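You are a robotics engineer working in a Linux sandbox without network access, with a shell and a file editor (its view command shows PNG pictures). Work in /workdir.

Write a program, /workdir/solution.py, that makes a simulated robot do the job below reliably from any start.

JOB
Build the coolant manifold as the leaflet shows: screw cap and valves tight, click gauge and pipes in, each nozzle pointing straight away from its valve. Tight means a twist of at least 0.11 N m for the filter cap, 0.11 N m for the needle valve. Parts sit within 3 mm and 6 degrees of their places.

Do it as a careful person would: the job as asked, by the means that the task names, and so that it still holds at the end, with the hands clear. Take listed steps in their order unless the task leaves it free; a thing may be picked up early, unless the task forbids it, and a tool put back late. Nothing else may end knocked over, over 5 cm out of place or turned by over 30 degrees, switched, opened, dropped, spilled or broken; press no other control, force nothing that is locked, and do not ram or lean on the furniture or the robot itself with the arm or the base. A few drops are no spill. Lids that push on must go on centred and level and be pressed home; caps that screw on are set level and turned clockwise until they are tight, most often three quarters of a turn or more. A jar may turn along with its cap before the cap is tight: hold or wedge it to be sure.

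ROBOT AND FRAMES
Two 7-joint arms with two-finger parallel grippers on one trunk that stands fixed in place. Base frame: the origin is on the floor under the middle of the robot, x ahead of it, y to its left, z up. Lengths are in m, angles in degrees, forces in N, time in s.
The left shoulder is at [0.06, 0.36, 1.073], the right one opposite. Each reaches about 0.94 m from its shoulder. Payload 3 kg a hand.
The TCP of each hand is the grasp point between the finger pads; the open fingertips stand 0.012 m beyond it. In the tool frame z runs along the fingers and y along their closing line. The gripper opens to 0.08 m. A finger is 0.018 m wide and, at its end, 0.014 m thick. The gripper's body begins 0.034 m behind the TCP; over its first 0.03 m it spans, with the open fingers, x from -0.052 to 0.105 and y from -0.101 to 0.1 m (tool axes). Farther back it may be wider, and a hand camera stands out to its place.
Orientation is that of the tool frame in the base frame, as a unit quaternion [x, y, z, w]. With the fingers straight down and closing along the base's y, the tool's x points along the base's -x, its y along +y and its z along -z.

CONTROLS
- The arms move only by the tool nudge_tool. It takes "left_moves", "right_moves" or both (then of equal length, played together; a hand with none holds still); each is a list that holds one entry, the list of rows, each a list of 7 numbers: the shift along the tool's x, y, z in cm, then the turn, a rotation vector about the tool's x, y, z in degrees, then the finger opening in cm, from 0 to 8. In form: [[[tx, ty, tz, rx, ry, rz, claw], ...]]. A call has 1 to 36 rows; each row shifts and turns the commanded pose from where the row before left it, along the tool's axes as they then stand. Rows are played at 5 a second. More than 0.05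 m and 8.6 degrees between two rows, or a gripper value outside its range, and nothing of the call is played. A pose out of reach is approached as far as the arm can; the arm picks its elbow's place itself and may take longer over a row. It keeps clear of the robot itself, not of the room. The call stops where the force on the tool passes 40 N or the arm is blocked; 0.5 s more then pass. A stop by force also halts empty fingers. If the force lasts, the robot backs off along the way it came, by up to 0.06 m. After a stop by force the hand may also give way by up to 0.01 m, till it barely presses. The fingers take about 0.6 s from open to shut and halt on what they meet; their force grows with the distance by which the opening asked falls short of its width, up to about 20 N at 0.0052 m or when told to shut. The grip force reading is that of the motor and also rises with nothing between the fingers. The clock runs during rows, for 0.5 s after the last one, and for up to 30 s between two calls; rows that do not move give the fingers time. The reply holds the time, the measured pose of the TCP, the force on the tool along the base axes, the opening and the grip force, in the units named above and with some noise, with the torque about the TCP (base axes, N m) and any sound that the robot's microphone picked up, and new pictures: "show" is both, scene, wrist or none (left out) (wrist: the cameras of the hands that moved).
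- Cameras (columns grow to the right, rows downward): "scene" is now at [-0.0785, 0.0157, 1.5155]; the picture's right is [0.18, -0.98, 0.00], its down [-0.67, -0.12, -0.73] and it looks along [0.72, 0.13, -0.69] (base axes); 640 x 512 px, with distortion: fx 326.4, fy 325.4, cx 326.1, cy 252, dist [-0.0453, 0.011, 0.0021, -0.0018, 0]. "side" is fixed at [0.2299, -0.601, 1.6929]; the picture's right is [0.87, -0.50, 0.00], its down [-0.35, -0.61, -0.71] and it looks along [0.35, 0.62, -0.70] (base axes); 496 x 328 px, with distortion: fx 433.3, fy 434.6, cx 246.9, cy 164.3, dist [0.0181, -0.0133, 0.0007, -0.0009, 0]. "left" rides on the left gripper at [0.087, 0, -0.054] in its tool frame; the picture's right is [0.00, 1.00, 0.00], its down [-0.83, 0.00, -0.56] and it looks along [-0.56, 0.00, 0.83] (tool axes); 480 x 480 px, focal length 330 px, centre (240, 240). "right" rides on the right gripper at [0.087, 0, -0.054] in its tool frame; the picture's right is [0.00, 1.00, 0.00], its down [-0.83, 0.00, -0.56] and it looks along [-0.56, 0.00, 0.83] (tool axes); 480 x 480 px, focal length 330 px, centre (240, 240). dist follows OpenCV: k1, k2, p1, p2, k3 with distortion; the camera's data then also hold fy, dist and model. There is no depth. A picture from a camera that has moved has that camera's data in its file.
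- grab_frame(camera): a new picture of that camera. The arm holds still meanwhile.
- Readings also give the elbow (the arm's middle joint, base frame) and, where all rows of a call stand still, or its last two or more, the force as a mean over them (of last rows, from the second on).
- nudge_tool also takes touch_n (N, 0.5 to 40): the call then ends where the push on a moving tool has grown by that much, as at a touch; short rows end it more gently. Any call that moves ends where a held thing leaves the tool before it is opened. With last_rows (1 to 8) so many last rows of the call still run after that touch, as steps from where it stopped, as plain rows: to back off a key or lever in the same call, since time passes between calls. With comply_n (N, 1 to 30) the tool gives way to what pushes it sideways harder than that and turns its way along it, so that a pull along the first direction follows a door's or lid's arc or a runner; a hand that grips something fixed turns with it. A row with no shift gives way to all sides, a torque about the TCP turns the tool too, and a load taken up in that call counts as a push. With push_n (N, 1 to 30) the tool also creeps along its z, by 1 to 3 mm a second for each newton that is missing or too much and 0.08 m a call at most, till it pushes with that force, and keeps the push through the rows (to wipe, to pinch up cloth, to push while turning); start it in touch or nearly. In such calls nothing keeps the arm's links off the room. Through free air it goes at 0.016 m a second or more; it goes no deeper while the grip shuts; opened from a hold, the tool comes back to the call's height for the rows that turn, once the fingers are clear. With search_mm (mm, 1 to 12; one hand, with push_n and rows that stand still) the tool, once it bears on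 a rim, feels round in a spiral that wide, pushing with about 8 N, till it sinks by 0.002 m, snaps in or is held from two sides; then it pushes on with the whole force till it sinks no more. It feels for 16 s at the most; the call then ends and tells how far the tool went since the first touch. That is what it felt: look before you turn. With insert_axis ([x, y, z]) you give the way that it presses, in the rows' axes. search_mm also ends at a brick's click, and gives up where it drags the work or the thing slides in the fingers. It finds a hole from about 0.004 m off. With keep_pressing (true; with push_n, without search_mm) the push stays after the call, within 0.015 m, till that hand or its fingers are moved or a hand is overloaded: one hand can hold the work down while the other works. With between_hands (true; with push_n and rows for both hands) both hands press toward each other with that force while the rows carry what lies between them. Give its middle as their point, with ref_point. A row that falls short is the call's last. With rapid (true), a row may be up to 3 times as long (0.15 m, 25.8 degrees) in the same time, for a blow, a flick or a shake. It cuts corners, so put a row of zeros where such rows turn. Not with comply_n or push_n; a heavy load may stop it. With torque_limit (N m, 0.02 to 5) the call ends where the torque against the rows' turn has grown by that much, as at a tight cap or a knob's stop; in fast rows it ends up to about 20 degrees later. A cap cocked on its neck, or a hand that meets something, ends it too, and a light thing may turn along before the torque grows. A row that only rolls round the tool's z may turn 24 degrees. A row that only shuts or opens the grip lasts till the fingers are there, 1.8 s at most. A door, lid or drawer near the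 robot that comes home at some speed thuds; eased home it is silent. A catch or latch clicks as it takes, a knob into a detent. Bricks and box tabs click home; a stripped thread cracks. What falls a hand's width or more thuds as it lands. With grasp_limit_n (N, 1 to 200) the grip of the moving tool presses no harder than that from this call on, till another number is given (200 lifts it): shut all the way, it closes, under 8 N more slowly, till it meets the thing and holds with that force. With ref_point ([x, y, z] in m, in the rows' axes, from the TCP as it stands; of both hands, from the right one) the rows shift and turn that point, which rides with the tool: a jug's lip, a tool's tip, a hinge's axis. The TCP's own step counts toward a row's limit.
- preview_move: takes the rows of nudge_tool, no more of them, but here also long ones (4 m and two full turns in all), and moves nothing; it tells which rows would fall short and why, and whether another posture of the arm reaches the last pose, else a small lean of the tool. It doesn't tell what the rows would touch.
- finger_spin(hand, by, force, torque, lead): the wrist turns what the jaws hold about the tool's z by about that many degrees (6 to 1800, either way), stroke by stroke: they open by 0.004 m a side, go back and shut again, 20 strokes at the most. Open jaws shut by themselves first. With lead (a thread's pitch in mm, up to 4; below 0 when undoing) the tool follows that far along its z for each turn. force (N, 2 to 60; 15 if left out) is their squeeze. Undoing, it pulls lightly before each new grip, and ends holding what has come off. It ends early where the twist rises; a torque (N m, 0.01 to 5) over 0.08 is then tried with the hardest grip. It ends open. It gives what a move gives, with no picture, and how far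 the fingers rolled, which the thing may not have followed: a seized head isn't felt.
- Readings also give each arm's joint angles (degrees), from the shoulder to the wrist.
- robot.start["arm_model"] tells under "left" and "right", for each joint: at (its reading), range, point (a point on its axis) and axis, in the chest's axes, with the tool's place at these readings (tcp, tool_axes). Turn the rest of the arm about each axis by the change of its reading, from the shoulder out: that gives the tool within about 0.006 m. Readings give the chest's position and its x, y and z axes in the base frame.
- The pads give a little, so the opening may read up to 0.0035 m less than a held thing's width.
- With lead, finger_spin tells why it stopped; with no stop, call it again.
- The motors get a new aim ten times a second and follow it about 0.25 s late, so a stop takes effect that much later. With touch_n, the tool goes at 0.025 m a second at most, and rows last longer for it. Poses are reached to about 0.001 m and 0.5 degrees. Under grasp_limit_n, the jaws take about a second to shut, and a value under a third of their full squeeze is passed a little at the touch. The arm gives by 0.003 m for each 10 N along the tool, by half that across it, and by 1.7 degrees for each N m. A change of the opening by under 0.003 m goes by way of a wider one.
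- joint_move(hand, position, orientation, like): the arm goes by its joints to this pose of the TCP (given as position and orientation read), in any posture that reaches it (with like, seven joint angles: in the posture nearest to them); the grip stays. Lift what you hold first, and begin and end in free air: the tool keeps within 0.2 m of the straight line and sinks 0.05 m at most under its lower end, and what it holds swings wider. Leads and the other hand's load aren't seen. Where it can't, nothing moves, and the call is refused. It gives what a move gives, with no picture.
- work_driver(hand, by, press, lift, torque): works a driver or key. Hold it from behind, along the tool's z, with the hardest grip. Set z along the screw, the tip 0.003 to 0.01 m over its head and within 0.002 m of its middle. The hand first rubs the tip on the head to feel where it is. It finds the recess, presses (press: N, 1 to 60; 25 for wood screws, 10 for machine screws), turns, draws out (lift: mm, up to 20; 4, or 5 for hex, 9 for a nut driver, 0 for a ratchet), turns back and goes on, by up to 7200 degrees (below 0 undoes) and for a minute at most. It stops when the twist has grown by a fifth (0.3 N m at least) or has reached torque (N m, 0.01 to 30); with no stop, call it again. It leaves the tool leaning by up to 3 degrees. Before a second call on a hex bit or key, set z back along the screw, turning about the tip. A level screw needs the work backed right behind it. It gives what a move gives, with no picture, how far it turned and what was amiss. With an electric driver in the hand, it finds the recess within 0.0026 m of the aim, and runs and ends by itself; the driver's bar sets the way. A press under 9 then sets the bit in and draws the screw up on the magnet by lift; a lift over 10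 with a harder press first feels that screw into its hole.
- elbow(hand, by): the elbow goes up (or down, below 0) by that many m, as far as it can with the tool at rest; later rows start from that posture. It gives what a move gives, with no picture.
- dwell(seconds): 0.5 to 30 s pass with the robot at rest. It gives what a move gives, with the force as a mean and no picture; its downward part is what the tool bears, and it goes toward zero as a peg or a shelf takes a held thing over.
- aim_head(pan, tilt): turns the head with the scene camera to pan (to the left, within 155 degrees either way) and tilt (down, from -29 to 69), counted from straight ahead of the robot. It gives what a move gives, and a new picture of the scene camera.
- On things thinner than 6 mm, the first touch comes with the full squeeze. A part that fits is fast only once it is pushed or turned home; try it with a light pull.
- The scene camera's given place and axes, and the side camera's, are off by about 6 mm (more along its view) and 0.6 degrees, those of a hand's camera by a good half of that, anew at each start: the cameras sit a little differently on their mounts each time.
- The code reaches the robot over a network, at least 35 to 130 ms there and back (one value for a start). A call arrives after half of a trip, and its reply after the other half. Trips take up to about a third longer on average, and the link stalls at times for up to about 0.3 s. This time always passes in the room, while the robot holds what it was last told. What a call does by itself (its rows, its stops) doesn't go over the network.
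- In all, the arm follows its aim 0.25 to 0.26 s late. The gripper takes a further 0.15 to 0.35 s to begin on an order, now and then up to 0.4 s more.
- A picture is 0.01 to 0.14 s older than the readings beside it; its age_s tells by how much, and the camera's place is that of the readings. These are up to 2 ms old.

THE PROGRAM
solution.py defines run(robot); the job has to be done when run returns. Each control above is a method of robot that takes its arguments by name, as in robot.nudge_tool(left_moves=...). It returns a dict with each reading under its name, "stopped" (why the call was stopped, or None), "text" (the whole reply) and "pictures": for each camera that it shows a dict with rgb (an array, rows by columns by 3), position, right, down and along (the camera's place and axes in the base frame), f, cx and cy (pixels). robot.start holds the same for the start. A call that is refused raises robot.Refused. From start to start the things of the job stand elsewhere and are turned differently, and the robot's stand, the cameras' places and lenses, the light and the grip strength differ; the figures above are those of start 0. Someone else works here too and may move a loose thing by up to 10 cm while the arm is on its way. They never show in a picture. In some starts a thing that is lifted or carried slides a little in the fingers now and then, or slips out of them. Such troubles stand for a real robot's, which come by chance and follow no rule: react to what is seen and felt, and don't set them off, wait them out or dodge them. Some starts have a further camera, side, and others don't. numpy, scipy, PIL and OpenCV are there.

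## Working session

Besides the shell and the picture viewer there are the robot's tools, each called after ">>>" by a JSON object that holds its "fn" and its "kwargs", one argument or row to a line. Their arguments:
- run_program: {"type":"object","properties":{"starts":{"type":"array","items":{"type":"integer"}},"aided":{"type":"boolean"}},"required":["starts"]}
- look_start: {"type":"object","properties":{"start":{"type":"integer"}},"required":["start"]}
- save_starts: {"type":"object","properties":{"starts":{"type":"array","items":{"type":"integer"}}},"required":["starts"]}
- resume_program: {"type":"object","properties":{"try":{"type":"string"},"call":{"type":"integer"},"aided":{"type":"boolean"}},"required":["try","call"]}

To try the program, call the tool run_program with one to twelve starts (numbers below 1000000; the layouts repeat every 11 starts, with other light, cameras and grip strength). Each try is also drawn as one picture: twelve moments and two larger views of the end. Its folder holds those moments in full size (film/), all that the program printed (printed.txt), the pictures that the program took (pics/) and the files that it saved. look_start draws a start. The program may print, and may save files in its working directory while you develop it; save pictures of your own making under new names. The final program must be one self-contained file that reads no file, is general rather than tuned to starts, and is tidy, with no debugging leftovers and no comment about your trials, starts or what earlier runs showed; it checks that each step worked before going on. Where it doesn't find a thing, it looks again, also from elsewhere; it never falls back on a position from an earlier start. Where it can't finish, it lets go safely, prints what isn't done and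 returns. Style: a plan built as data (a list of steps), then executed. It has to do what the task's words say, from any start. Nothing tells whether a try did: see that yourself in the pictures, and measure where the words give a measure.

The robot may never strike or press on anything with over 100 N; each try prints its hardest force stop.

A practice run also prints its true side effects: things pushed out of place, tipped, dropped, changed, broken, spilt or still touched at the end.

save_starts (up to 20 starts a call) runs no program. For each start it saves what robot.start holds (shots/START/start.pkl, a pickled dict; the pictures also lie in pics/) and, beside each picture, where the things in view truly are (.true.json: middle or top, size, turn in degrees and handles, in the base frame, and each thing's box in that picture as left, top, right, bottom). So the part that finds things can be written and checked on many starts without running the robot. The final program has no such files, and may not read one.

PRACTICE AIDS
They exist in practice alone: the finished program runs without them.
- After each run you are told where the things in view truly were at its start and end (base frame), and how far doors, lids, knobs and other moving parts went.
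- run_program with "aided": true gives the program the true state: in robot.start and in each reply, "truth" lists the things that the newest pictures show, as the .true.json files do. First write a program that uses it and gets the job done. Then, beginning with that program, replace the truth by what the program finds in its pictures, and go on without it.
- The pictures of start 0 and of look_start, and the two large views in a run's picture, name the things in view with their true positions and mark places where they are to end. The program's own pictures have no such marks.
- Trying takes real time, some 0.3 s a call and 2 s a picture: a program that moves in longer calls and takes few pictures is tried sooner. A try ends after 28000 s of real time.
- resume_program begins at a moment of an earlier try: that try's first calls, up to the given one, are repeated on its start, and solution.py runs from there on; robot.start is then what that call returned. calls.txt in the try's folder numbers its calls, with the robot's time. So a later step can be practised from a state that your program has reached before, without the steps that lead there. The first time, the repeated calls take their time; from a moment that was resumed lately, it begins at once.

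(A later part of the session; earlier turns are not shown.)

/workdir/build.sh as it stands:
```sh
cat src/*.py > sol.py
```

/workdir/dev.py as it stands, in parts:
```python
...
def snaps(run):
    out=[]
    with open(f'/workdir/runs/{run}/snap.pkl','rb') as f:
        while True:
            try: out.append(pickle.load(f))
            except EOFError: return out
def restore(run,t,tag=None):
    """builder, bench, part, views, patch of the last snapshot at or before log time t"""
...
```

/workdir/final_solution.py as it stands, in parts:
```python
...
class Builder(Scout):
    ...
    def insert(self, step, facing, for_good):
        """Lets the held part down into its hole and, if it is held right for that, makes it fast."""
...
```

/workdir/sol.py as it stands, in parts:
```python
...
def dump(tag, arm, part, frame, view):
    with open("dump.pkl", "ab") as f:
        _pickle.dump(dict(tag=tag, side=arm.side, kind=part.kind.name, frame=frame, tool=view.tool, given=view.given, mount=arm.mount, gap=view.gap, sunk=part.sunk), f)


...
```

View /workdir/runs/026_start121/film.png

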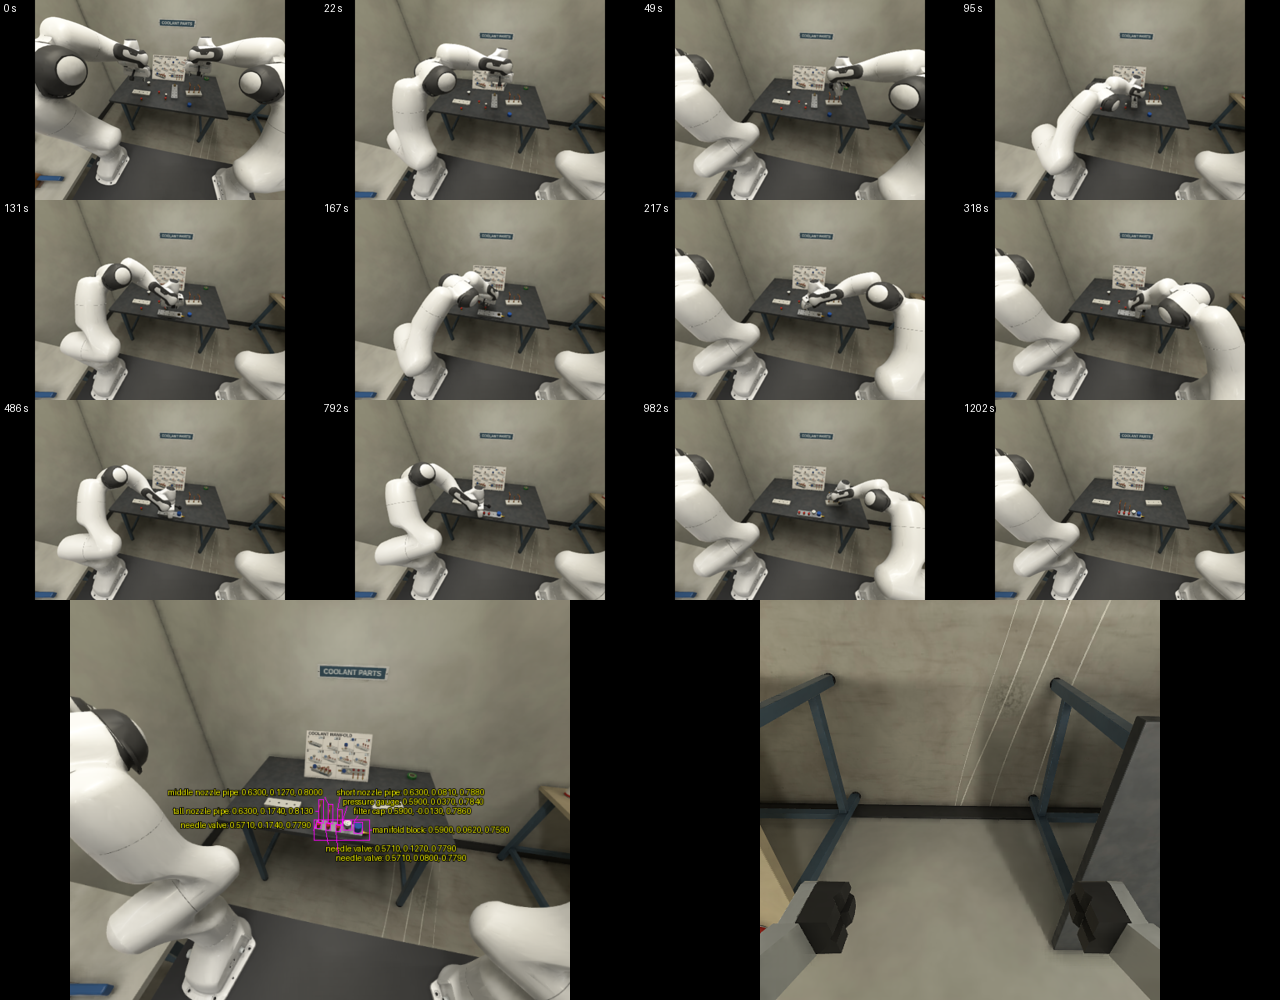

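```bash
cd /workdir; python - <<'E'
import glob,cv2,numpy as np
ims=[]
for s in range(116,128):
    f=sorted(glob.glob(f'runs/026_start{s}/pics/*_[lr]*.png'),key=lambda f:int(f.split('/')[-1].split('_')[0]))[-1]
    im=cv2.imread(f)[::-1,::-1]; im=cv2.resize(im,(400,400),interpolation=cv2.INTER_AREA); cv2.putText(im,str(s),(5,20),0,.7,(0,255,255),2); ims.append(im)
cv2.imwrite('/tmp/ends.png',np.vstack([np.hstack(ims[i:i+4]) for i in(0,4,8)]))
E
```

```text
(no output)
```

View /tmp/ends.png

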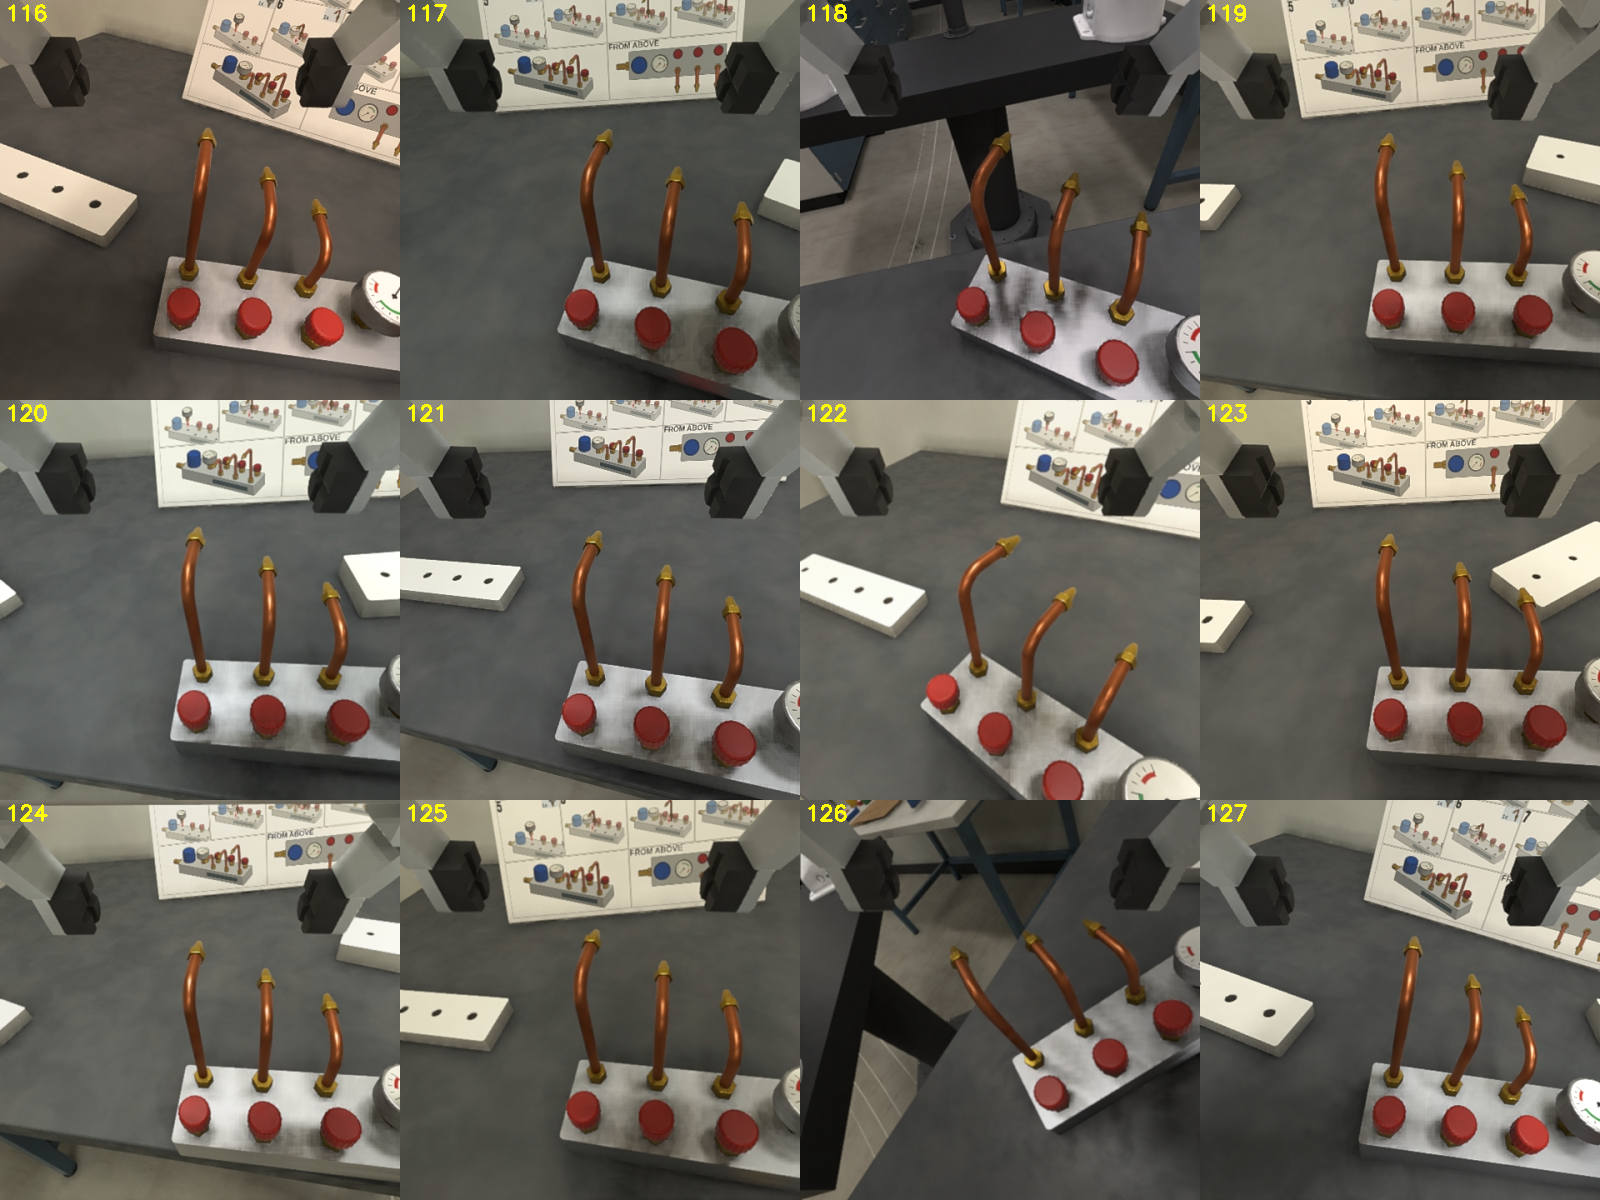

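```bash
cd /workdir; cat t9.py; ls runs/025_start104/pics | grep scene; ls shots | head -30; ls shots/0 shots/0/pics
```

```text
import sys; sys.path.insert(0,'/workdir')
from dev import *
import copy
sol.log=sol.snap=lambda *a:None
BS=pickle.load(open("/tmp/benches.pkl","rb"))
def random_bench(seed):
    r=np.random.default_rng(seed); L=r.integers(11); b0=BS[L]
    b=Bench(b0.arms,b0.table,b0.leaflet[b0.leaflet[:,2]<.751]-.01*UP); b.unknown=.045; T=b.table
    if L==5: b.arms=b.arms[1:]
    def free(kind,F,gap):
        P=carry(F,kind.points)
        return b.table_margin(P).min()>.01 and box_gap(F[None],kind.box+[[0,0,-1],[0,0,1]],b.obstacles())[0]>gap
    def rnd(x,y,yaw): return T@pose([r.uniform(*x),r.uniform(*y),0],turn(UP,r.uniform(*yaw)))
    while True:
        F=rnd((-.18,-.05),(-.11,.08),(0,360))
        if free(BLOCK,F,0.0): b.block.frame=F; break
    for kind,a in ((PIPE_HOLDER,((-.17,-.01),(-.31,-.16),(50,127))),(VALVE_HOLDER,((-.23,-.16),(.27,.31),(-120,-88)))):
        for _ in range(500):
            F=rnd(*a)
            if free(kind,F,.015): break
        b.holders.append(Thing(kind,F))
    H=b.holders[0].frame
    for p,x,yaw in zip(b.parts[6:],(0,-55,55),(-100,-75,-90)): p.frame=H@pose([x*MM,0,.006],turn(UP,yaw)); p.sunk=.02
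    for p in b.parts[:6]:
        y={'gauze':(-.42,.08),'filte':(-.4,.03),'needl':(-.13,.43),'press':(.05,.49)}[p.kind.name[:5]]
        while True:
            F=rnd((-.33,-.04),y,(0,360))
            if free(p.kind,F,.02) and min(np.linalg.norm((F[:3,3]-a.model.shoulder)[:2]) for a in b.arms)<.82: p.frame=F; break
    return L,b
def plan(b):
    B=Builder.__new__(Builder); B.bench=b; todo=list(PLAN); out=[]
    for _ in range(8):
        if not todo: break
        goals=b.block_goals(todo); c=None if goals and goals[0][0] is b.block.frame else b.plan_carry(goals)
        st=[s for f,s,_ in goals if f is b.block.frame]
        if c:
            g,goal,served=c; F=goal@inverse(g.tool)@b.block.frame; out.append('c%.0f%s:%d'%(g.cost,g.arm.side[0],served)); b.set_block(F)
        elif st: served=st[0]; out.append('stay:%d'%served)
        else:
            p=b.plan_pull()
            if not p: out.append('STUCK(%d)'%len(goals)); break
            b.set_block(shifted(b.block.frame,p[1][:3,3]-p[0].tool[:3,3])); out.append('pull'); continue
        for s in todo[:served]:
            p=[p for p in b.parts if p.kind is s.part and not p.step][0]
            g=B.choose_grasp(p,s)
            direct=g and np.isfinite(b.put_costs(g.arm,p,g.frame,g.width,b.seat_frames(s)).min())
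            if not direct: out.append(p.kind.name[:3]+('*' if g else ' NONE'))
            p.step=s; B.seat_part(p,s.home)
        todo=todo[served:]
    return out
if __name__=='__main__':
    for seed in range(int(sys.argv[1]),int(sys.argv[2])):
        L,b=random_bench(seed); t=time.time(); out=plan(b); print(seed,'L%d'%L,*out,'t%.0f'%(time.time()-t),flush=True)
        if any('STUCK' in o or 'NONE' in o for o in out): cv2.imwrite('/tmp/stuck%d.png'%seed,plot(b)[:260])
000_scene.json
000_scene.png
004_scene.json
004_scene.png
0
1
10
11
12
13
14
15
16
17
18
19
2
3
4
5
6
7
8
9
shots/0:
pics
start.pkl

shots/0/pics:
000_left.json
000_left.png
000_left.true.json
000_right.json
000_right.png
000_right.true.json
000_scene.json
000_scene.png
000_scene.true.json
000_side.json
000_side.png
000_side.true.json
```

```bash
cd /workdir; ls -la /tmp/benches.pkl; python - <<'E'
import sys; sys.path.insert(0,'/workdir')
from dev import *
BS={}
for s in range(104,115):
    r=f'025_start{s}'; d=snaps(r)[0]; B,b,p,V,_=restore(r,d['t'],d['tag'])
    for a in B.arms: a.robot=None; a.reply=None
    b.arms=B.arms
    BS[s%11]=b
pickle.dump(BS,open('/tmp/benches.pkl','wb'))
E
export OMP_NUM_THREADS=1; nohup python t9.py 100 170 > /tmp/t9a.txt 2>&1 &
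cd /workdir; sh build.sh; cp sol.py solution.py; sleep 45; cat /tmp/t9a.txt
```

```text
-rw-r--r-- 1 agent agent 32143645 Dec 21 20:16 /tmp/benches.pkl
100 L8 c9l:9 t12
101 L3 c10l:9 t13
102 L4 c12l:9 t13
```

>>> {"fn": "run_program", "kwargs": {
  "starts": [128,129,130,131,132,133,134,135,136,137,138,139]
}}

```text
start 128: the program ran to its end; ended at 1183 s after 364 calls; force stops 0; side effects: none; picture: runs/027_start128/film.png
truly, at the start (base frame, m): manifold block middle [0.893, 0.127, 0.759], turned 103.0 degrees; gauze strainer middle [0.641, 0.205, 0.764], turned -109.0 degrees; filter cap middle [0.721, 0.075, 0.756], turned -150.0 degrees; pressure gauge middle [0.757, 0.554, 0.766], turned 15.0 degrees; needle valve middle [0.655, 0.36, 0.758], turned -93.0 degrees; short nozzle pipe middle [0.798, -0.194, 0.784], turned 43.0 degrees; needle valve middle [0.741, 0.252, 0.758], turned 143.0 degrees; middle nozzle pipe middle [0.772, -0.23, 0.797], turned 68.0 degrees; needle valve middle [0.622, 0.003, 0.758], turned -89.0 degrees; tall nozzle pipe middle [0.835, -0.147, 0.809], turned 53.0 degrees; valve holder middle [0.765, 0.41, 0.75], turned -90.0 degrees
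truly, at the end (base frame, m): manifold block middle [0.674, 0.01, 0.759], turned 91.0 degrees; gauze strainer middle [0.675, -0.065, 0.77], turned -108.0 degrees; filter cap middle [0.675, -0.064, 0.786], turned -143.0 degrees; pressure gauge middle [0.674, -0.014, 0.784], turned 90.0 degrees; needle valve middle [0.655, 0.028, 0.779], turned -82.0 degrees; short nozzle pipe middle [0.714, 0.03, 0.788], turned 92.0 degrees; needle valve middle [0.655, 0.075, 0.779], turned 149.0 degrees; middle nozzle pipe middle [0.714, 0.076, 0.8], turned 90.0 degrees; needle valve middle [0.654, 0.122, 0.779], turned -88.0 degrees; tall nozzle pipe middle [0.713, 0.123, 0.813], turned 91.0 degrees

start 129: the program ran to its end; ended at 1072 s after 366 calls; force stops 0; side effects: none; picture: runs/027_start129/film.png
truly, at the start (base frame, m): manifold block middle [0.735, 0.113, 0.759], turned -99.0 degrees; gauze strainer middle [0.58, 0.16, 0.764], turned -31.0 degrees; filter cap middle [0.632, -0.124, 0.756], turned 101.0 degrees; pressure gauge middle [0.813, 0.534, 0.766], turned -103.0 degrees; needle valve middle [0.609, 0.224, 0.758], turned -111.0 degrees; short nozzle pipe middle [0.783, -0.192, 0.784], turned 41.0 degrees; needle valve middle [0.83, 0.175, 0.758], turned 66.0 degrees; middle nozzle pipe middle [0.755, -0.227, 0.797], turned 67.0 degrees; needle valve middle [0.627, 0.491, 0.758], turned -131.0 degrees; tall nozzle pipe middle [0.82, -0.146, 0.809], turned 52.0 degrees; valve holder middle [0.715, 0.41, 0.75], turned -90.0 degrees
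truly, at the end (base frame, m): manifold block middle [0.665, 0.094, 0.759], turned -107.0 degrees; gauze strainer middle [0.687, 0.165, 0.77], turned -33.0 degrees; filter cap middle [0.688, 0.165, 0.786], turned 121.0 degrees; pressure gauge middle [0.673, 0.117, 0.784], turned -110.0 degrees; needle valve middle [0.677, 0.071, 0.779], turned -108.0 degrees; short nozzle pipe middle [0.62, 0.087, 0.788], turned -105.0 degrees; needle valve middle [0.663, 0.026, 0.779], turned 19.0 degrees; middle nozzle pipe middle [0.607, 0.044, 0.8], turned -108.0 degrees; needle valve middle [0.649, -0.019, 0.779], turned -120.0 degrees; tall nozzle pipe middle [0.592, -0.001, 0.813], turned -108.0 degrees

start 130: the program ran to its end; ended at 1105 s after 369 calls; force stops 0; side effects: none; picture: runs/027_start130/film.png
truly, at the start (base frame, m): manifold block middle [0.717, 0.012, 0.759], turned 178.0 degrees; gauze strainer middle [0.679, -0.078, 0.764], turned -94.0 degrees; filter cap middle [0.82, 0.152, 0.756], turned -38.0 degrees; pressure gauge middle [0.644, 0.229, 0.766], turned 140.0 degrees; needle valve middle [0.849, 0.493, 0.758], turned 127.0 degrees; short nozzle pipe middle [0.793, -0.151, 0.784], turned 57.0 degrees; needle valve middle [0.579, 0.173, 0.758], turned 75.0 degrees; middle nozzle pipe middle [0.775, -0.192, 0.797], turned 82.0 degrees; needle valve middle [0.665, 0.131, 0.758], turned 7.0 degrees; tall nozzle pipe middle [0.817, -0.097, 0.809], turned 67.0 degrees; valve holder middle [0.715, 0.41, 0.75], turned -90.0 degrees
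truly, at the end (base frame, m): manifold block middle [0.605, -0.035, 0.759], turned 90.0 degrees; gauze strainer middle [0.605, -0.11, 0.77], turned -95.0 degrees; filter cap middle [0.605, -0.11, 0.786], turned -19.0 degrees; pressure gauge middle [0.605, -0.06, 0.784], turned 88.0 degrees; needle valve middle [0.588, 0.077, 0.779], turned 162.0 degrees; short nozzle pipe middle [0.647, -0.017, 0.788], turned 91.0 degrees; needle valve middle [0.588, 0.03, 0.779], turned 80.0 degrees; middle nozzle pipe middle [0.647, 0.03, 0.8], turned 89.0 degrees; needle valve middle [0.588, -0.017, 0.779], turned 13.0 degrees; tall nozzle pipe middle [0.647, 0.077, 0.813], turned 90.0 degrees

start 131: the program ran to its end; ended at 1243 s after 439 calls; force stops 0; side effects: none; picture: runs/027_start131/film.png
truly, at the start (base frame, m): manifold block middle [0.81, 0.129, 0.759], turned 89.0 degrees; gauze strainer middle [0.697, 0.1, 0.764], turned 64.0 degrees; filter cap middle [0.746, -0.274, 0.756], turned -28.0 degrees; pressure gauge middle [0.646, 0.173, 0.766], turned 17.0 degrees; needle valve middle [0.591, 0.402, 0.758], turned -16.0 degrees; short nozzle pipe middle [0.781, -0.143, 0.784], turned 87.0 degrees; needle valve middle [0.788, 0.563, 0.749], turned -37.0 degrees; middle nozzle pipe middle [0.787, -0.187, 0.797], turned 112.0 degrees; needle valve middle [0.679, 0.306, 0.749], turned 128.0 degrees; tall nozzle pipe middle [0.775, -0.084, 0.809], turned 97.0 degrees; pipe holder middle [0.757, -0.142, 0.753], turned -83.0 degrees; valve holder middle [0.742, 0.431, 0.75], turned -120.0 degrees
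truly, at the end (base frame, m): manifold block middle [0.597, -0.028, 0.759], turned 91.0 degrees; gauze strainer middle [0.598, -0.104, 0.77], turned 66.0 degrees; filter cap middle [0.599, -0.103, 0.786], turned -15.0 degrees; pressure gauge middle [0.598, -0.053, 0.784], turned 92.0 degrees; needle valve middle [0.578, 0.037, 0.779], turned -10.0 degrees; short nozzle pipe middle [0.638, -0.009, 0.788], turned 92.0 degrees; needle valve middle [0.577, 0.084, 0.779], turned 129.0 degrees; middle nozzle pipe middle [0.637, 0.037, 0.8], turned 90.0 degrees; needle valve middle [0.579, -0.01, 0.779], turned 73.0 degrees; tall nozzle pipe middle [0.636, 0.085, 0.813], turned 91.0 degrees
  setback: the left arm stopped: stopped in row 28 (left hand): the held thing left the tool
  setback: the right arm stopped: stopped in row 8 (right hand): the held thing left the tool
  setback: the right arm stopped: stopped in row 8 (right hand): the held thing left the tool

start 132: the program ran to its end; ended at 2132 s after 835 calls; force stops 0; side effects: none; picture: runs/027_start132/film.png
truly, at the start (base frame, m): manifold block middle [0.812, 0.05, 0.759], turned -175.0 degrees; gauze strainer middle [0.706, 0.13, 0.764], turned -93.0 degrees; filter cap middle [0.628, -0.117, 0.756], turned -142.0 degrees; pressure gauge middle [0.867, 0.367, 0.766], turned 159.0 degrees; needle valve middle [0.606, 0.369, 0.758], turned -80.0 degrees; short nozzle pipe middle [0.834, -0.161, 0.784], turned 90.0 degrees; needle valve middle [0.745, 0.214, 0.758], turned -138.0 degrees; middle nozzle pipe middle [0.842, -0.205, 0.797], turned 116.0 degrees; needle valve middle [0.664, 0.127, 0.758], turned -8.0 degrees; tall nozzle pipe middle [0.824, -0.103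, 0.809], turned 101.0 degrees; valve holder middle [0.715, 0.41, 0.75], turned -90.0 degrees
truly, at the end (base frame, m): manifold block middle [0.594, 0.07, 0.759], turned 92.0 degrees; gauze strainer middle [0.597, -0.005, 0.77], turned -90.0 degrees; filter cap middle [0.596, -0.004, 0.786], turned -170.0 degrees; pressure gauge middle [0.595, 0.046, 0.784], turned 92.0 degrees; needle valve middle [0.571, 0.182, 0.779], turned -93.0 degrees; short nozzle pipe middle [0.634, 0.091, 0.788], turned 93.0 degrees; needle valve middle [0.573, 0.135, 0.779], turned -89.0 degrees; middle nozzle pipe middle [0.632, 0.137, 0.8], turned 92.0 degrees; needle valve middle [0.575, 0.088, 0.779], turned -3.0 degrees; tall nozzle pipe middle [0.63, 0.184, 0.813], turned 93.0 degrees
  setback: the right arm stopped: stopped in row 1 (right hand): the held thing left the tool
  setback: there was no way to take the short nozzle pipe
  setback: there was no way to take the short nozzle pipe
  setback: there was no way to take the short nozzle pipe
  setback: there was no way to take the short nozzle pipe
  setback: there was no way to take the short nozzle pipe
  setback: there was no way to take the short nozzle pipe
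  setback: there was no way to take the short nozzle pipe
  setback: there was no way to take the short nozzle pipe

start 133: the program ran to its end; ended at 1073 s after 366 calls; force stops 0; side effects: none; picture: runs/027_start133/film.png
truly, at the start (base frame, m): manifold block middle [0.714, 0.155, 0.759], turned 162.0 degrees; gauze strainer middle [0.703, -0.018, 0.764], turned 169.0 degrees; filter cap middle [0.666, -0.261, 0.756], turned 76.0 degrees; pressure gauge middle [0.677, 0.57, 0.766], turned 41.0 degrees; needle valve middle [0.592, 0.494, 0.758], turned -171.0 degrees; short nozzle pipe middle [0.895, -0.091, 0.784], turned 60.0 degrees; needle valve middle [0.622, 0.323, 0.758], turned -34.0 degrees; middle nozzle pipe middle [0.88, -0.133, 0.797], turned 85.0 degrees; needle valve middle [0.737, 0.554, 0.758], turned -68.0 degrees; tall nozzle pipe middle [0.917, -0.036, 0.809], turned 70.0 degrees; pipe holder middle [0.875, -0.079, 0.753], turned -110.0 degrees
truly, at the end (base frame, m): manifold block middle [0.623, 0.13, 0.759], turned 91.0 degrees; gauze strainer middle [0.624, 0.056, 0.77], turned 170.0 degrees; filter cap middle [0.625, 0.056, 0.786], turned 87.0 degrees; pressure gauge middle [0.624, 0.106, 0.784], turned 90.0 degrees; needle valve middle [0.604, 0.195, 0.779], turned -157.0 degrees; short nozzle pipe middle [0.664, 0.15, 0.788], turned 93.0 degrees; needle valve middle [0.605, 0.148, 0.779], turned -29.0 degrees; middle nozzle pipe middle [0.663, 0.196, 0.8], turned 90.0 degrees; needle valve middle [0.603, 0.242, 0.779], turned -48.0 degrees; tall nozzle pipe middle [0.662, 0.243, 0.813], turned 90.0 degrees

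start 134: the program ran to its end; ended at 1037 s after 342 calls; force stops 0; side effects: none; picture: runs/027_start134/film.png
truly, at the start (base frame, m): manifold block middle [0.832, 0.109, 0.759], turned 176.0 degrees; gauze strainer middle [0.623, 0.033, 0.764], turned -80.0 degrees; filter cap middle [0.653, -0.202, 0.756], turned -8.0 degrees; pressure gauge middle [0.69, 0.196, 0.766], turned -127.0 degrees; needle valve middle [0.624, 0.511, 0.758], turned 42.0 degrees; short nozzle pipe middle [0.844, -0.048, 0.784], turned 116.0 degrees; needle valve middle [0.743, 0.271, 0.758], turned 70.0 degrees; middle nozzle pipe middle [0.871, -0.084, 0.797], turned 142.0 degrees; needle valve middle [0.653, 0.455, 0.758], turned 44.0 degrees; tall nozzle pipe middle [0.81, 0.0, 0.809], turned 126.0 degrees; valve holder middle [0.715, 0.41, 0.75], turned -90.0 degrees
truly, at the end (base frame, m): manifold block middle [0.695, 0.117, 0.759], turned -166.0 degrees; gauze strainer middle [0.768, 0.135, 0.77], turned -82.0 degrees; filter cap middle [0.767, 0.135, 0.786], turned 61.0 degrees; pressure gauge middle [0.719, 0.123, 0.784], turned -167.0 degrees; needle valve middle [0.59, 0.073, 0.779], turned 44.0 degrees; short nozzle pipe middle [0.667, 0.153, 0.788], turned -165.0 degrees; needle valve middle [0.681, 0.096, 0.779], turned 68.0 degrees; middle nozzle pipe middle [0.622, 0.142, 0.8], turned -166.0 degrees; needle valve middle [0.636, 0.084, 0.779], turned 42.0 degrees; tall nozzle pipe middle [0.576, 0.131, 0.813], turned -166.0 degrees

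start 135: the program ran to its end; ended at 1288 s after 441 calls; force stops 0; side effects: none; picture: runs/027_start135/film.png
truly, at the start (base frame, m): manifold block middle [0.8, 0.18, 0.759], turned 31.0 degrees; gauze strainer middle [0.607, -0.288, 0.764], turned 23.0 degrees; filter cap middle [0.677, -0.052, 0.756], turned -157.0 degrees; pressure gauge middle [0.741, 0.487, 0.754], turned 16.0 degrees; needle valve middle [0.618, 0.167, 0.758], turned 151.0 degrees; short nozzle pipe middle [0.824, -0.15, 0.784], turned 60.0 degrees; needle valve middle [0.721, 0.015, 0.758], turned -173.0 degrees; middle nozzle pipe middle [0.809, -0.192, 0.797], turned 85.0 degrees; needle valve middle [0.838, 0.422, 0.758], turned -77.0 degrees; tall nozzle pipe middle [0.845, -0.094, 0.809], turned 70.0 degrees; valve holder middle [0.669, 0.435, 0.75], turned -105.0 degrees; pipe holder middle [0.803, -0.138, 0.753], turned -110.0 degrees
truly, at the end (base frame, m): manifold block middle [0.625, -0.022, 0.759], turned 90.0 degrees; gauze strainer middle [0.625, -0.096, 0.77], turned -67.0 degrees; filter cap middle [0.625, -0.096, 0.786], turned -91.0 degrees; pressure gauge middle [0.625, -0.046, 0.784], turned 91.0 degrees; needle valve middle [0.607, 0.044, 0.779], turned -164.0 degrees; short nozzle pipe middle [0.666, -0.003, 0.788], turned 91.0 degrees; needle valve middle [0.607, -0.003, 0.779], turned -172.0 degrees; middle nozzle pipe middle [0.666, 0.044, 0.8], turned 91.0 degrees; needle valve middle [0.608, 0.091, 0.779], turned -46.0 degrees; tall nozzle pipe middle [0.667, 0.091, 0.813], turned 90.0 degrees

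start 136: the program ran to its end; ended at 1049 s after 360 calls; force stops 0; side effects: none; picture: runs/027_start136/film.png
truly, at the start (base frame, m): manifold block middle [0.728, 0.068, 0.759], turned 4.0 degrees; gauze strainer middle [0.648, -0.119, 0.764], turned 104.0 degrees; filter cap middle [0.608, -0.24, 0.756], turned -135.0 degrees; pressure gauge middle [0.605, 0.437, 0.766], turned 54.0 degrees; needle valve middle [0.848, 0.314, 0.758], turned -81.0 degrees; short nozzle pipe middle [0.834, -0.177, 0.784], turned 56.0 degrees; needle valve middle [0.773, 0.142, 0.758], turned 139.0 degrees; middle nozzle pipe middle [0.816, -0.218, 0.797], turned 81.0 degrees; needle valve middle [0.789, 0.276, 0.758], turned 162.0 degrees; tall nozzle pipe middle [0.859, -0.124, 0.809], turned 66.0 degrees; valve holder middle [0.715, 0.41, 0.75], turned -90.0 degrees; pipe holder middle [0.814, -0.164, 0.753], turned -114.0 degrees
truly, at the end (base frame, m): manifold block middle [0.636, 0.068, 0.759], turned 93.0 degrees; gauze strainer middle [0.641, -0.007, 0.77], turned 107.0 degrees; filter cap middle [0.64, -0.006, 0.786], turned -122.0 degrees; pressure gauge middle [0.637, 0.043, 0.784], turned 93.0 degrees; needle valve middle [0.611, 0.179, 0.779], turned -112.0 degrees; short nozzle pipe middle [0.676, 0.089, 0.788], turned 94.0 degrees; needle valve middle [0.617, 0.085, 0.779], turned -89.0 degrees; middle nozzle pipe middle [0.673, 0.136, 0.8], turned 93.0 degrees; needle valve middle [0.614, 0.132, 0.779], turned 141.0 degrees; tall nozzle pipe middle [0.67, 0.182, 0.813], turned 93.0 degrees

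start 137: the program ran to its end; ended at 1015 s after 300 calls; force stops 0; side effects: none; picture: runs/027_start137/film.png
truly, at the start (base frame, m): manifold block middle [0.568, -0.491, 0.759], turned -138.0 degrees; gauze strainer middle [0.653, -0.541, 0.764], turned -110.0 degrees; filter cap middle [0.364, -0.544, 0.756], turned -75.0 degrees; pressure gauge middle [0.901, -0.134, 0.766], turned -32.0 degrees; needle valve middle [0.53, -0.295, 0.758], turned -35.0 degrees; short nozzle pipe middle [0.438, -0.7, 0.784], turned 48.0 degrees; needle valve middle [0.602, -0.262, 0.758], turned -37.0 degrees; middle nozzle pipe middle [0.414, -0.738, 0.797], turned 73.0 degrees; needle valve middle [0.559, -0.375, 0.758], turned -153.0 degrees; tall nozzle pipe middle [0.47, -0.65, 0.809], turned 58.0 degrees; pipe holder middle [0.42, -0.684, 0.753], turned -122.0 degrees
truly, at the end (base frame, m): manifold block middle [0.617, -0.452, 0.759], turned -168.0 degrees; gauze strainer middle [0.691, -0.437, 0.77], turned -115.0 degrees; filter cap middle [0.69, -0.437, 0.786], turned -68.0 degrees; pressure gauge middle [0.641, -0.447, 0.784], turned -168.0 degrees; needle valve middle [0.557, -0.483, 0.779], turned -28.0 degrees; short nozzle pipe middle [0.591, -0.416, 0.788], turned -168.0 degrees; needle valve middle [0.511, -0.492, 0.779], turned -33.0 degrees; middle nozzle pipe middle [0.545, -0.425, 0.8], turned -169.0 degrees; needle valve middle [0.603, -0.473, 0.779], turned -147.0 degrees; tall nozzle pipe middle [0.499, -0.434, 0.813], turned -168.0 degrees

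start 138: the program ran to its end; ended at 1165 s after 392 calls; force stops 0; side effects: none; picture: runs/027_start138/film.png
truly, at the start (base frame, m): manifold block middle [0.819, 0.23, 0.759], turned -3.0 degrees; gauze strainer middle [0.8, 0.111, 0.764], turned -111.0 degrees; filter cap middle [0.676, -0.212, 0.756], turned -61.0 degrees; pressure gauge middle [0.8, 0.636, 0.766], turned 129.0 degrees; needle valve middle [0.594, 0.381, 0.758], turned -175.0 degrees; short nozzle pipe middle [0.897, -0.022, 0.784], turned 93.0 degrees; needle valve middle [0.626, 0.076, 0.758], turned 5.0 degrees; middle nozzle pipe middle [0.908, -0.065, 0.797], turned 118.0 degrees; needle valve middle [0.647, 0.349, 0.758], turned -8.0 degrees; tall nozzle pipe middle [0.885, 0.036, 0.809], turned 103.0 degrees; valve holder middle [0.715, 0.46, 0.75], turned -90.0 degrees; pipe holder middle [0.874, -0.023, 0.753], turned -77.0 degrees
truly, at the end (base frame, m): manifold block middle [0.702, 0.109, 0.759], turned 88.0 degrees; gauze strainer middle [0.7, 0.035, 0.77], turned -130.0 degrees; filter cap middle [0.7, 0.035, 0.786], turned -42.0 degrees; pressure gauge middle [0.701, 0.085, 0.784], turned 87.0 degrees; needle valve middle [0.687, 0.222, 0.779], turned -169.0 degrees; short nozzle pipe middle [0.743, 0.127, 0.788], turned 90.0 degrees; needle valve middle [0.684, 0.128, 0.779], turned 4.0 degrees; middle nozzle pipe middle [0.745, 0.173, 0.8], turned 87.0 degrees; needle valve middle [0.686, 0.175, 0.779], turned 42.0 degrees; tall nozzle pipe middle [0.746, 0.221, 0.813], turned 89.0 degrees

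start 139: the program ran to its end; ended at 1195 s after 382 calls; force stops 0; side effects: none; picture: runs/027_start139/film.png
truly, at the start (base frame, m): manifold block middle [0.893, 0.127, 0.759], turned 103.0 degrees; gauze strainer middle [0.641, 0.205, 0.764], turned -109.0 degrees; filter cap middle [0.721, 0.075, 0.756], turned -150.0 degrees; pressure gauge middle [0.757, 0.554, 0.766], turned 15.0 degrees; needle valve middle [0.655, 0.36, 0.758], turned -93.0 degrees; short nozzle pipe middle [0.798, -0.194, 0.784], turned 43.0 degrees; needle valve middle [0.741, 0.252, 0.758], turned 143.0 degrees; middle nozzle pipe middle [0.772, -0.23, 0.797], turned 68.0 degrees; needle valve middle [0.622, 0.003, 0.758], turned -89.0 degrees; tall nozzle pipe middle [0.835, -0.147, 0.809], turned 53.0 degrees; pipe holder middle [0.782, -0.177, 0.753], turned -127.0 degrees; valve holder middle [0.765, 0.41, 0.75], turned -90.0 degrees
truly, at the end (base frame, m): manifold block middle [0.692, -0.029, 0.759], turned 75.0 degrees; gauze strainer middle [0.673, -0.101, 0.77], turned -125.0 degrees; filter cap middle [0.672, -0.1, 0.786], turned -157.0 degrees; pressure gauge middle [0.686, -0.052, 0.784], turned 78.0 degrees; needle valve middle [0.68, -0.006, 0.779], turned -109.0 degrees; short nozzle pipe middle [0.736, -0.022, 0.788], turned 74.0 degrees; needle valve middle [0.692, 0.039, 0.779], turned 177.0 degrees; middle nozzle pipe middle [0.749, 0.024, 0.8], turned 76.0 degrees; needle valve middle [0.704, 0.085, 0.779], turned -150.0 degrees; tall nozzle pipe middle [0.761, 0.069, 0.813], turned 74.0 degrees
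  setback: the left arm stopped: stopped in row 6 (left hand): the held thing left the tool
```

```bash
cd /workdir; cp final_solution.py solution.py; cat /tmp/t9a.txt | awk '{printf "%s; ",$0}'; echo; cat ev.py; grep -n "SETBACK\|drag\|carry\|short nozzle pipe\|grasp\|Done\|set down" runs/027_start132/log.txt | tail -n +18 | cut -c1-170 | head -90
```

```text
100 L8 c9l:9 t12; 101 L3 c10l:9 t13; 102 L4 c12l:9 t13; 103 L6 c5l:9 t10; 104 L7 pull c6r:9 t17; 105 L3 c16l:9 t10; 106 L6 c5l:9 t9; 107 L1 c9l:9 t12; 108 L0 c12l:9 t11; 109 L6 c9l:9 t10; 110 L6 c12l:9 t8; 111 L5 c6r:9 t8; 112 L2 c11l:9 t13; 113 L3 c7l:9 t12; 114 L1 c5l:9 t21; 115 L6 stay:2 c14l:4 c9l:3 t60; 116 L2 c6l:9 t52; 117 L1 c8l:9 t15; 118 L4 pull c11l:9 t18; 119 L4 c6l:9 t23; 120 L3 c7l:9 t13; 121 L2 c9l:9 t11; 122 L9 c5l:9 t15; 123 L0 c10l:9 t9; 124 L9 c14l:9 t10; 125 L4 c6l:9 t12; 126 L3 c14l:9 t7; 127 L5 c7r:9 t11; 128 L7 c28l:2 c13r:7 t13; 129 L6 c11l:9 t11; 130 L7 c8l:9 t9; 131 L5 c6r:9 t9; 132 L9 c14l:9 t11; 133 L5 c5r:9 t6; 134 L8 stay:2 c11l:7 t15; 135 L5 c5r:9 t9; 136 L10 c4l:9 t11; 137 L5 c9r:9 t10; 138 L7 stay:1 stay:1 c12l:7 t22; 139 L4 c9l:9 t11; 140 L6 c11l:7 pull pull STUCK(1389) t28; 141 L4 STUCK(791) t6; 142 L0 c7l:9 t13; 143 L10 pull c13l:9 t14; 144 L3 c8l:9 t8; 145 L5 stay:9 t8; 146 L9 c8l:9 t12; 147 L0 c7l:9 t10; 148 L1 c14l:1 c15l:8 t17; 149 L3 c6l:9 t9; 150 L5 c7r:9 t9; 151 L8 c6l:9 t11; 152 L7 c14r:9 t11; 153 L7 c22l:1 stay:1 c10l:7 tal NONE t17; 154 L3 c12l:9 t9; 155 L1 c12l:9 t13; 156 L10 c6l:9 t11; 157 L0 pull c13l:9 t14; 158 L4 c9l:9 t12; 159 L9 c11l:9 t13; 160 L0 c10l:9 t10; 161 L10 c22l:1 c15l:8 t19; 162 L5 c6r:9 t8; 163 L4 stay:3 c8l:6 t19; 164 L6 stay:7 pull STUCK(695) t15; 165 L6 c13l:9 t8; 166 L10 stay:6 c9l:3 t28; 167 L8 c12l:9 t11; 168 L4 c8l:9 t8; 169 L9 c15l:9 t11; 
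import sys,re
run,a=sys.argv[1],sys.argv[2]; n=int(sys.argv[3]) if len(sys.argv)>3 else 40; stop=sys.argv[4] if len(sys.argv)>4 else None
out=[];on=False;hops=0
for l in open(f'runs/{run}/log.txt'):
    on=on or re.search(a,l)
    if not on: continue
    t,s=l.strip().split(' ',1); s=s.strip()
    s=re.sub(r' nozzle pipe|needle |pressure |gauze |filter |the ','',s); s=re.sub(r'(\d\d)\.\d+',r'\1',s); s=re.sub(r'(t\d)\.\d+',r'\1',s); s=re.sub(r'(y-?\d)\.\d+',r'\1',s); s=re.sub(r'(\d\.\d\d)\d+',r'\1',s)
    w=s.split()[0]
    if w=='hop': hops+=1; continue
    if w in('short','middle','tall','strainer','cap','gauge','valve'):
        if not s.endswith('None') and float(s.split()[1])>.42: continue
        if float(s.split()[1])<.42 and ' t0]' in s and s.endswith('None') and w in('short','middle','tall'): continue
        s=s[:s.index(']')+1]+('' if s.endswith('None') else ' lost')
    elif w=='SETBACK':
        if 'practice' in s: continue
        s='!'+re.sub(r'stopped in row \d+ \(\w+ hand\): ','',s[8:])[:60]
    elif w=='in': s+=' h%d'%hops; hops=0
    elif w=='grasp': s=' '.join(s.split()[:4])+(' S' if 'True' in s else ' w'+s.split()[-1])
    elif w=='carry': s=s[:s.index(']')+1]
    elif w=='check': s=' '.join(s.split()[:2])
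    elif w=='DROPPED': s='DROP '+s.split(' ',1)[1]
    elif w not in('drag','pull','set','Done:','FAILED:','REFUSED','twisted'): continue
    out.append((t+':' if w in('grasp','DROPPED','drag','SETBACK') else '')+s)
    if len(out)>=n or (stop and re.search(stop,l)): break
print(' | '.join(out))
362:1125 grasp 2.46 right 20 True 0.0072
366:1137 SETBACK the right arm stopped: stopped in row 1 (right hand): the held thing left the tool; the commanded pose is now the measured one
384:1164 short nozzle pipe 0.109 [809.1 -164.8 746.1 y102.9 t0.1] None
387:1167 short nozzle pipe 0.642 [824.3 -168.4 774.8 y-7.5 t90.9] None
391:1184 drag right [846.0 -143.5 810.9 y105.3 t138.0] 0 [-0.058, -0.0155, 0.0]
409:1225 short nozzle pipe 0.0825 [813.2 -162.5 746.0 y66.1 t0.0] None
412:1227 short nozzle pipe 0.62 [824.2 -168.8 775.2 y-7.2 t90.6] None
413:1227 SETBACK there was no way to take the short nozzle pipe
417:1247 drag right [843.5 -163.8 811.7 y-74.7 t138.0] 0 [-0.058, -0.0155, 0.0]
437:1281 short nozzle pipe 0.143 [803.5 -171.3 745.5 y89.9 t0.1] None
440:1284 short nozzle pipe 0.618 [824.1 -168.8 775.1 y-7.4 t90.6] None
441:1284 SETBACK there was no way to take the short nozzle pipe
445:1302 drag right [824.8 -188.1 811.4 y105.3 t138.0] 0 [-0.0155, 0.058, 0.0]
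463:1336 short nozzle pipe 0.108 [809.2 -164.4 746.1 y103.0 t0.2] None
466:1340 short nozzle pipe 0.624 [824.6 -168.7 774.9 y-7.5 t90.6] None
467:1340 SETBACK there was no way to take the short nozzle pipe
471:1360 drag right [825.4 -188.0 811.2 y-74.7 t138.0] 0 [-0.0155, 0.058, 0.0]
489:1394 short nozzle pipe 0.111 [809.3 -164.5 746.2 y103.4 t0.0] None
492:1397 short nozzle pipe 0.602 [824.5 -168.4 775.1 y-7.7 t90.8] None
493:1397 SETBACK there was no way to take the short nozzle pipe
497:1417 drag right [847.5 -133.6 811.2 y105.3 t138.0] 0 [-0.058, -0.0155, 0.0]
515:1453 short nozzle pipe 0.0795 [813.1 -162.5 746.0 y66.8 t0.0] None
518:1456 short nozzle pipe 0.611 [824.2 -169.0 774.9 y-7.1 t90.4] None
519:1456 SETBACK there was no way to take the short nozzle pipe
523:1472 drag right [845.7 -161.3 810.7 y-86.0 t138.0] 0 [-0.06, 0.0, 0.0]
545:1519 short nozzle pipe 0.0818 [809.6 -165.4 746.1 y104.0 t0.4] None
548:1521 short nozzle pipe 0.618 [824.3 -168.6 775.1 y-7.7 t91.1] None
549:1521 SETBACK there was no way to take the short nozzle pipe
553:1538 drag right [825.0 -187.9 811.4 y105.3 t138.0] 0 [-0.0155, 0.058, 0.0]
573:1580 short nozzle pipe 0.114 [808.9 -164.3 746.1 y102.0 t0.2] None
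576:1583 short nozzle pipe 0.622 [824.7 -168.3 775.6 y-7.8 t91.0] None
577:1583 SETBACK there was no way to take the short nozzle pipe
581:1601 drag right [848.8 -162.0 785.4 y-75.0 t165.0] 0 [-0.058, -0.0155, 0.0]
601:1638 short nozzle pipe 0.117 [808.4 -157.1 745.9 y112.9 t0.0] None
604:1640 short nozzle pipe 0.632 [806.8 -160.6 777.5 y-36.6 t96.0] None
605:1640 SETBACK there was no way to take the short nozzle pipe
615:1658 short nozzle pipe 0.742 [806.7 -161.1 777.5 y-36.5 t95.8] [806.8 -160.6 777.5 y-36.6 t96.0]
618:1663 short nozzle pipe 0.729 [806.8 -160.9 777.4 y-36.7 t95.8] [806.7 -161.1 777.5 y-36.5 t95.8]
619:1663 grasp 14.4 right 45.1 False 0.0072
624:1674 set down [679.5 -293.4 759.5 y-153.7 t89.7]
645:1711 short nozzle pipe 0.108 [805.3 -163.2 746.0 y141.1 t0.0] None
648:1714 short nozzle pipe 0.606 [681.7 -291.4 749.3 y-154.4 t93.0] None
653:1723 short nozzle pipe 0.67 [682.0 -291.5 751.8 y-154.2 t96.5] [681.7 -291.4 749.3 y-154.4 t93.0]
656:1728 short nozzle pipe 0.674 [682.3 -291.6 751.6 y-153.6 t97.1] [682.0 -291.5 751.8 y-154.2 t96.5]
657:1728 grasp 3.47 right 49.2 False 0.0072
706:1826 short nozzle pipe 0.635 [607.3 183.2 749.2 y19.5 t0.0] [607.5 183.6 749.2 y16.4 t0.0]
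709:1829 short nozzle pipe 0.657 [607.3 182.5 748.3 y18.6 t0.3] [607.3 183.2 749.2 y19.5 t0.0]
710:1829 grasp 0.0271 left 4.74 True 0.0072
721:1846 short nozzle pipe 0.637 [607.3 181.8 748.2 y19.7 t0.3] [606.8 182.8 748.2 y17.8 t0.3]
724:1849 short nozzle pipe 0.647 [607.3 182.6 748.4 y18.0 t0.4] [607.3 181.8 748.2 y19.7 t0.3]
725:1849 grasp 5.42e-05 left 0.177 True 0.0072
749:1893 Done: click the short pipe in
760:1903 grasp 0.544 right 0.524 True 0.0072
779:1940 Done: click the middle pipe in
788:1948 grasp 0.606 right 9.85 True 0.0072
811:2004 Done: click the tall pipe in
```

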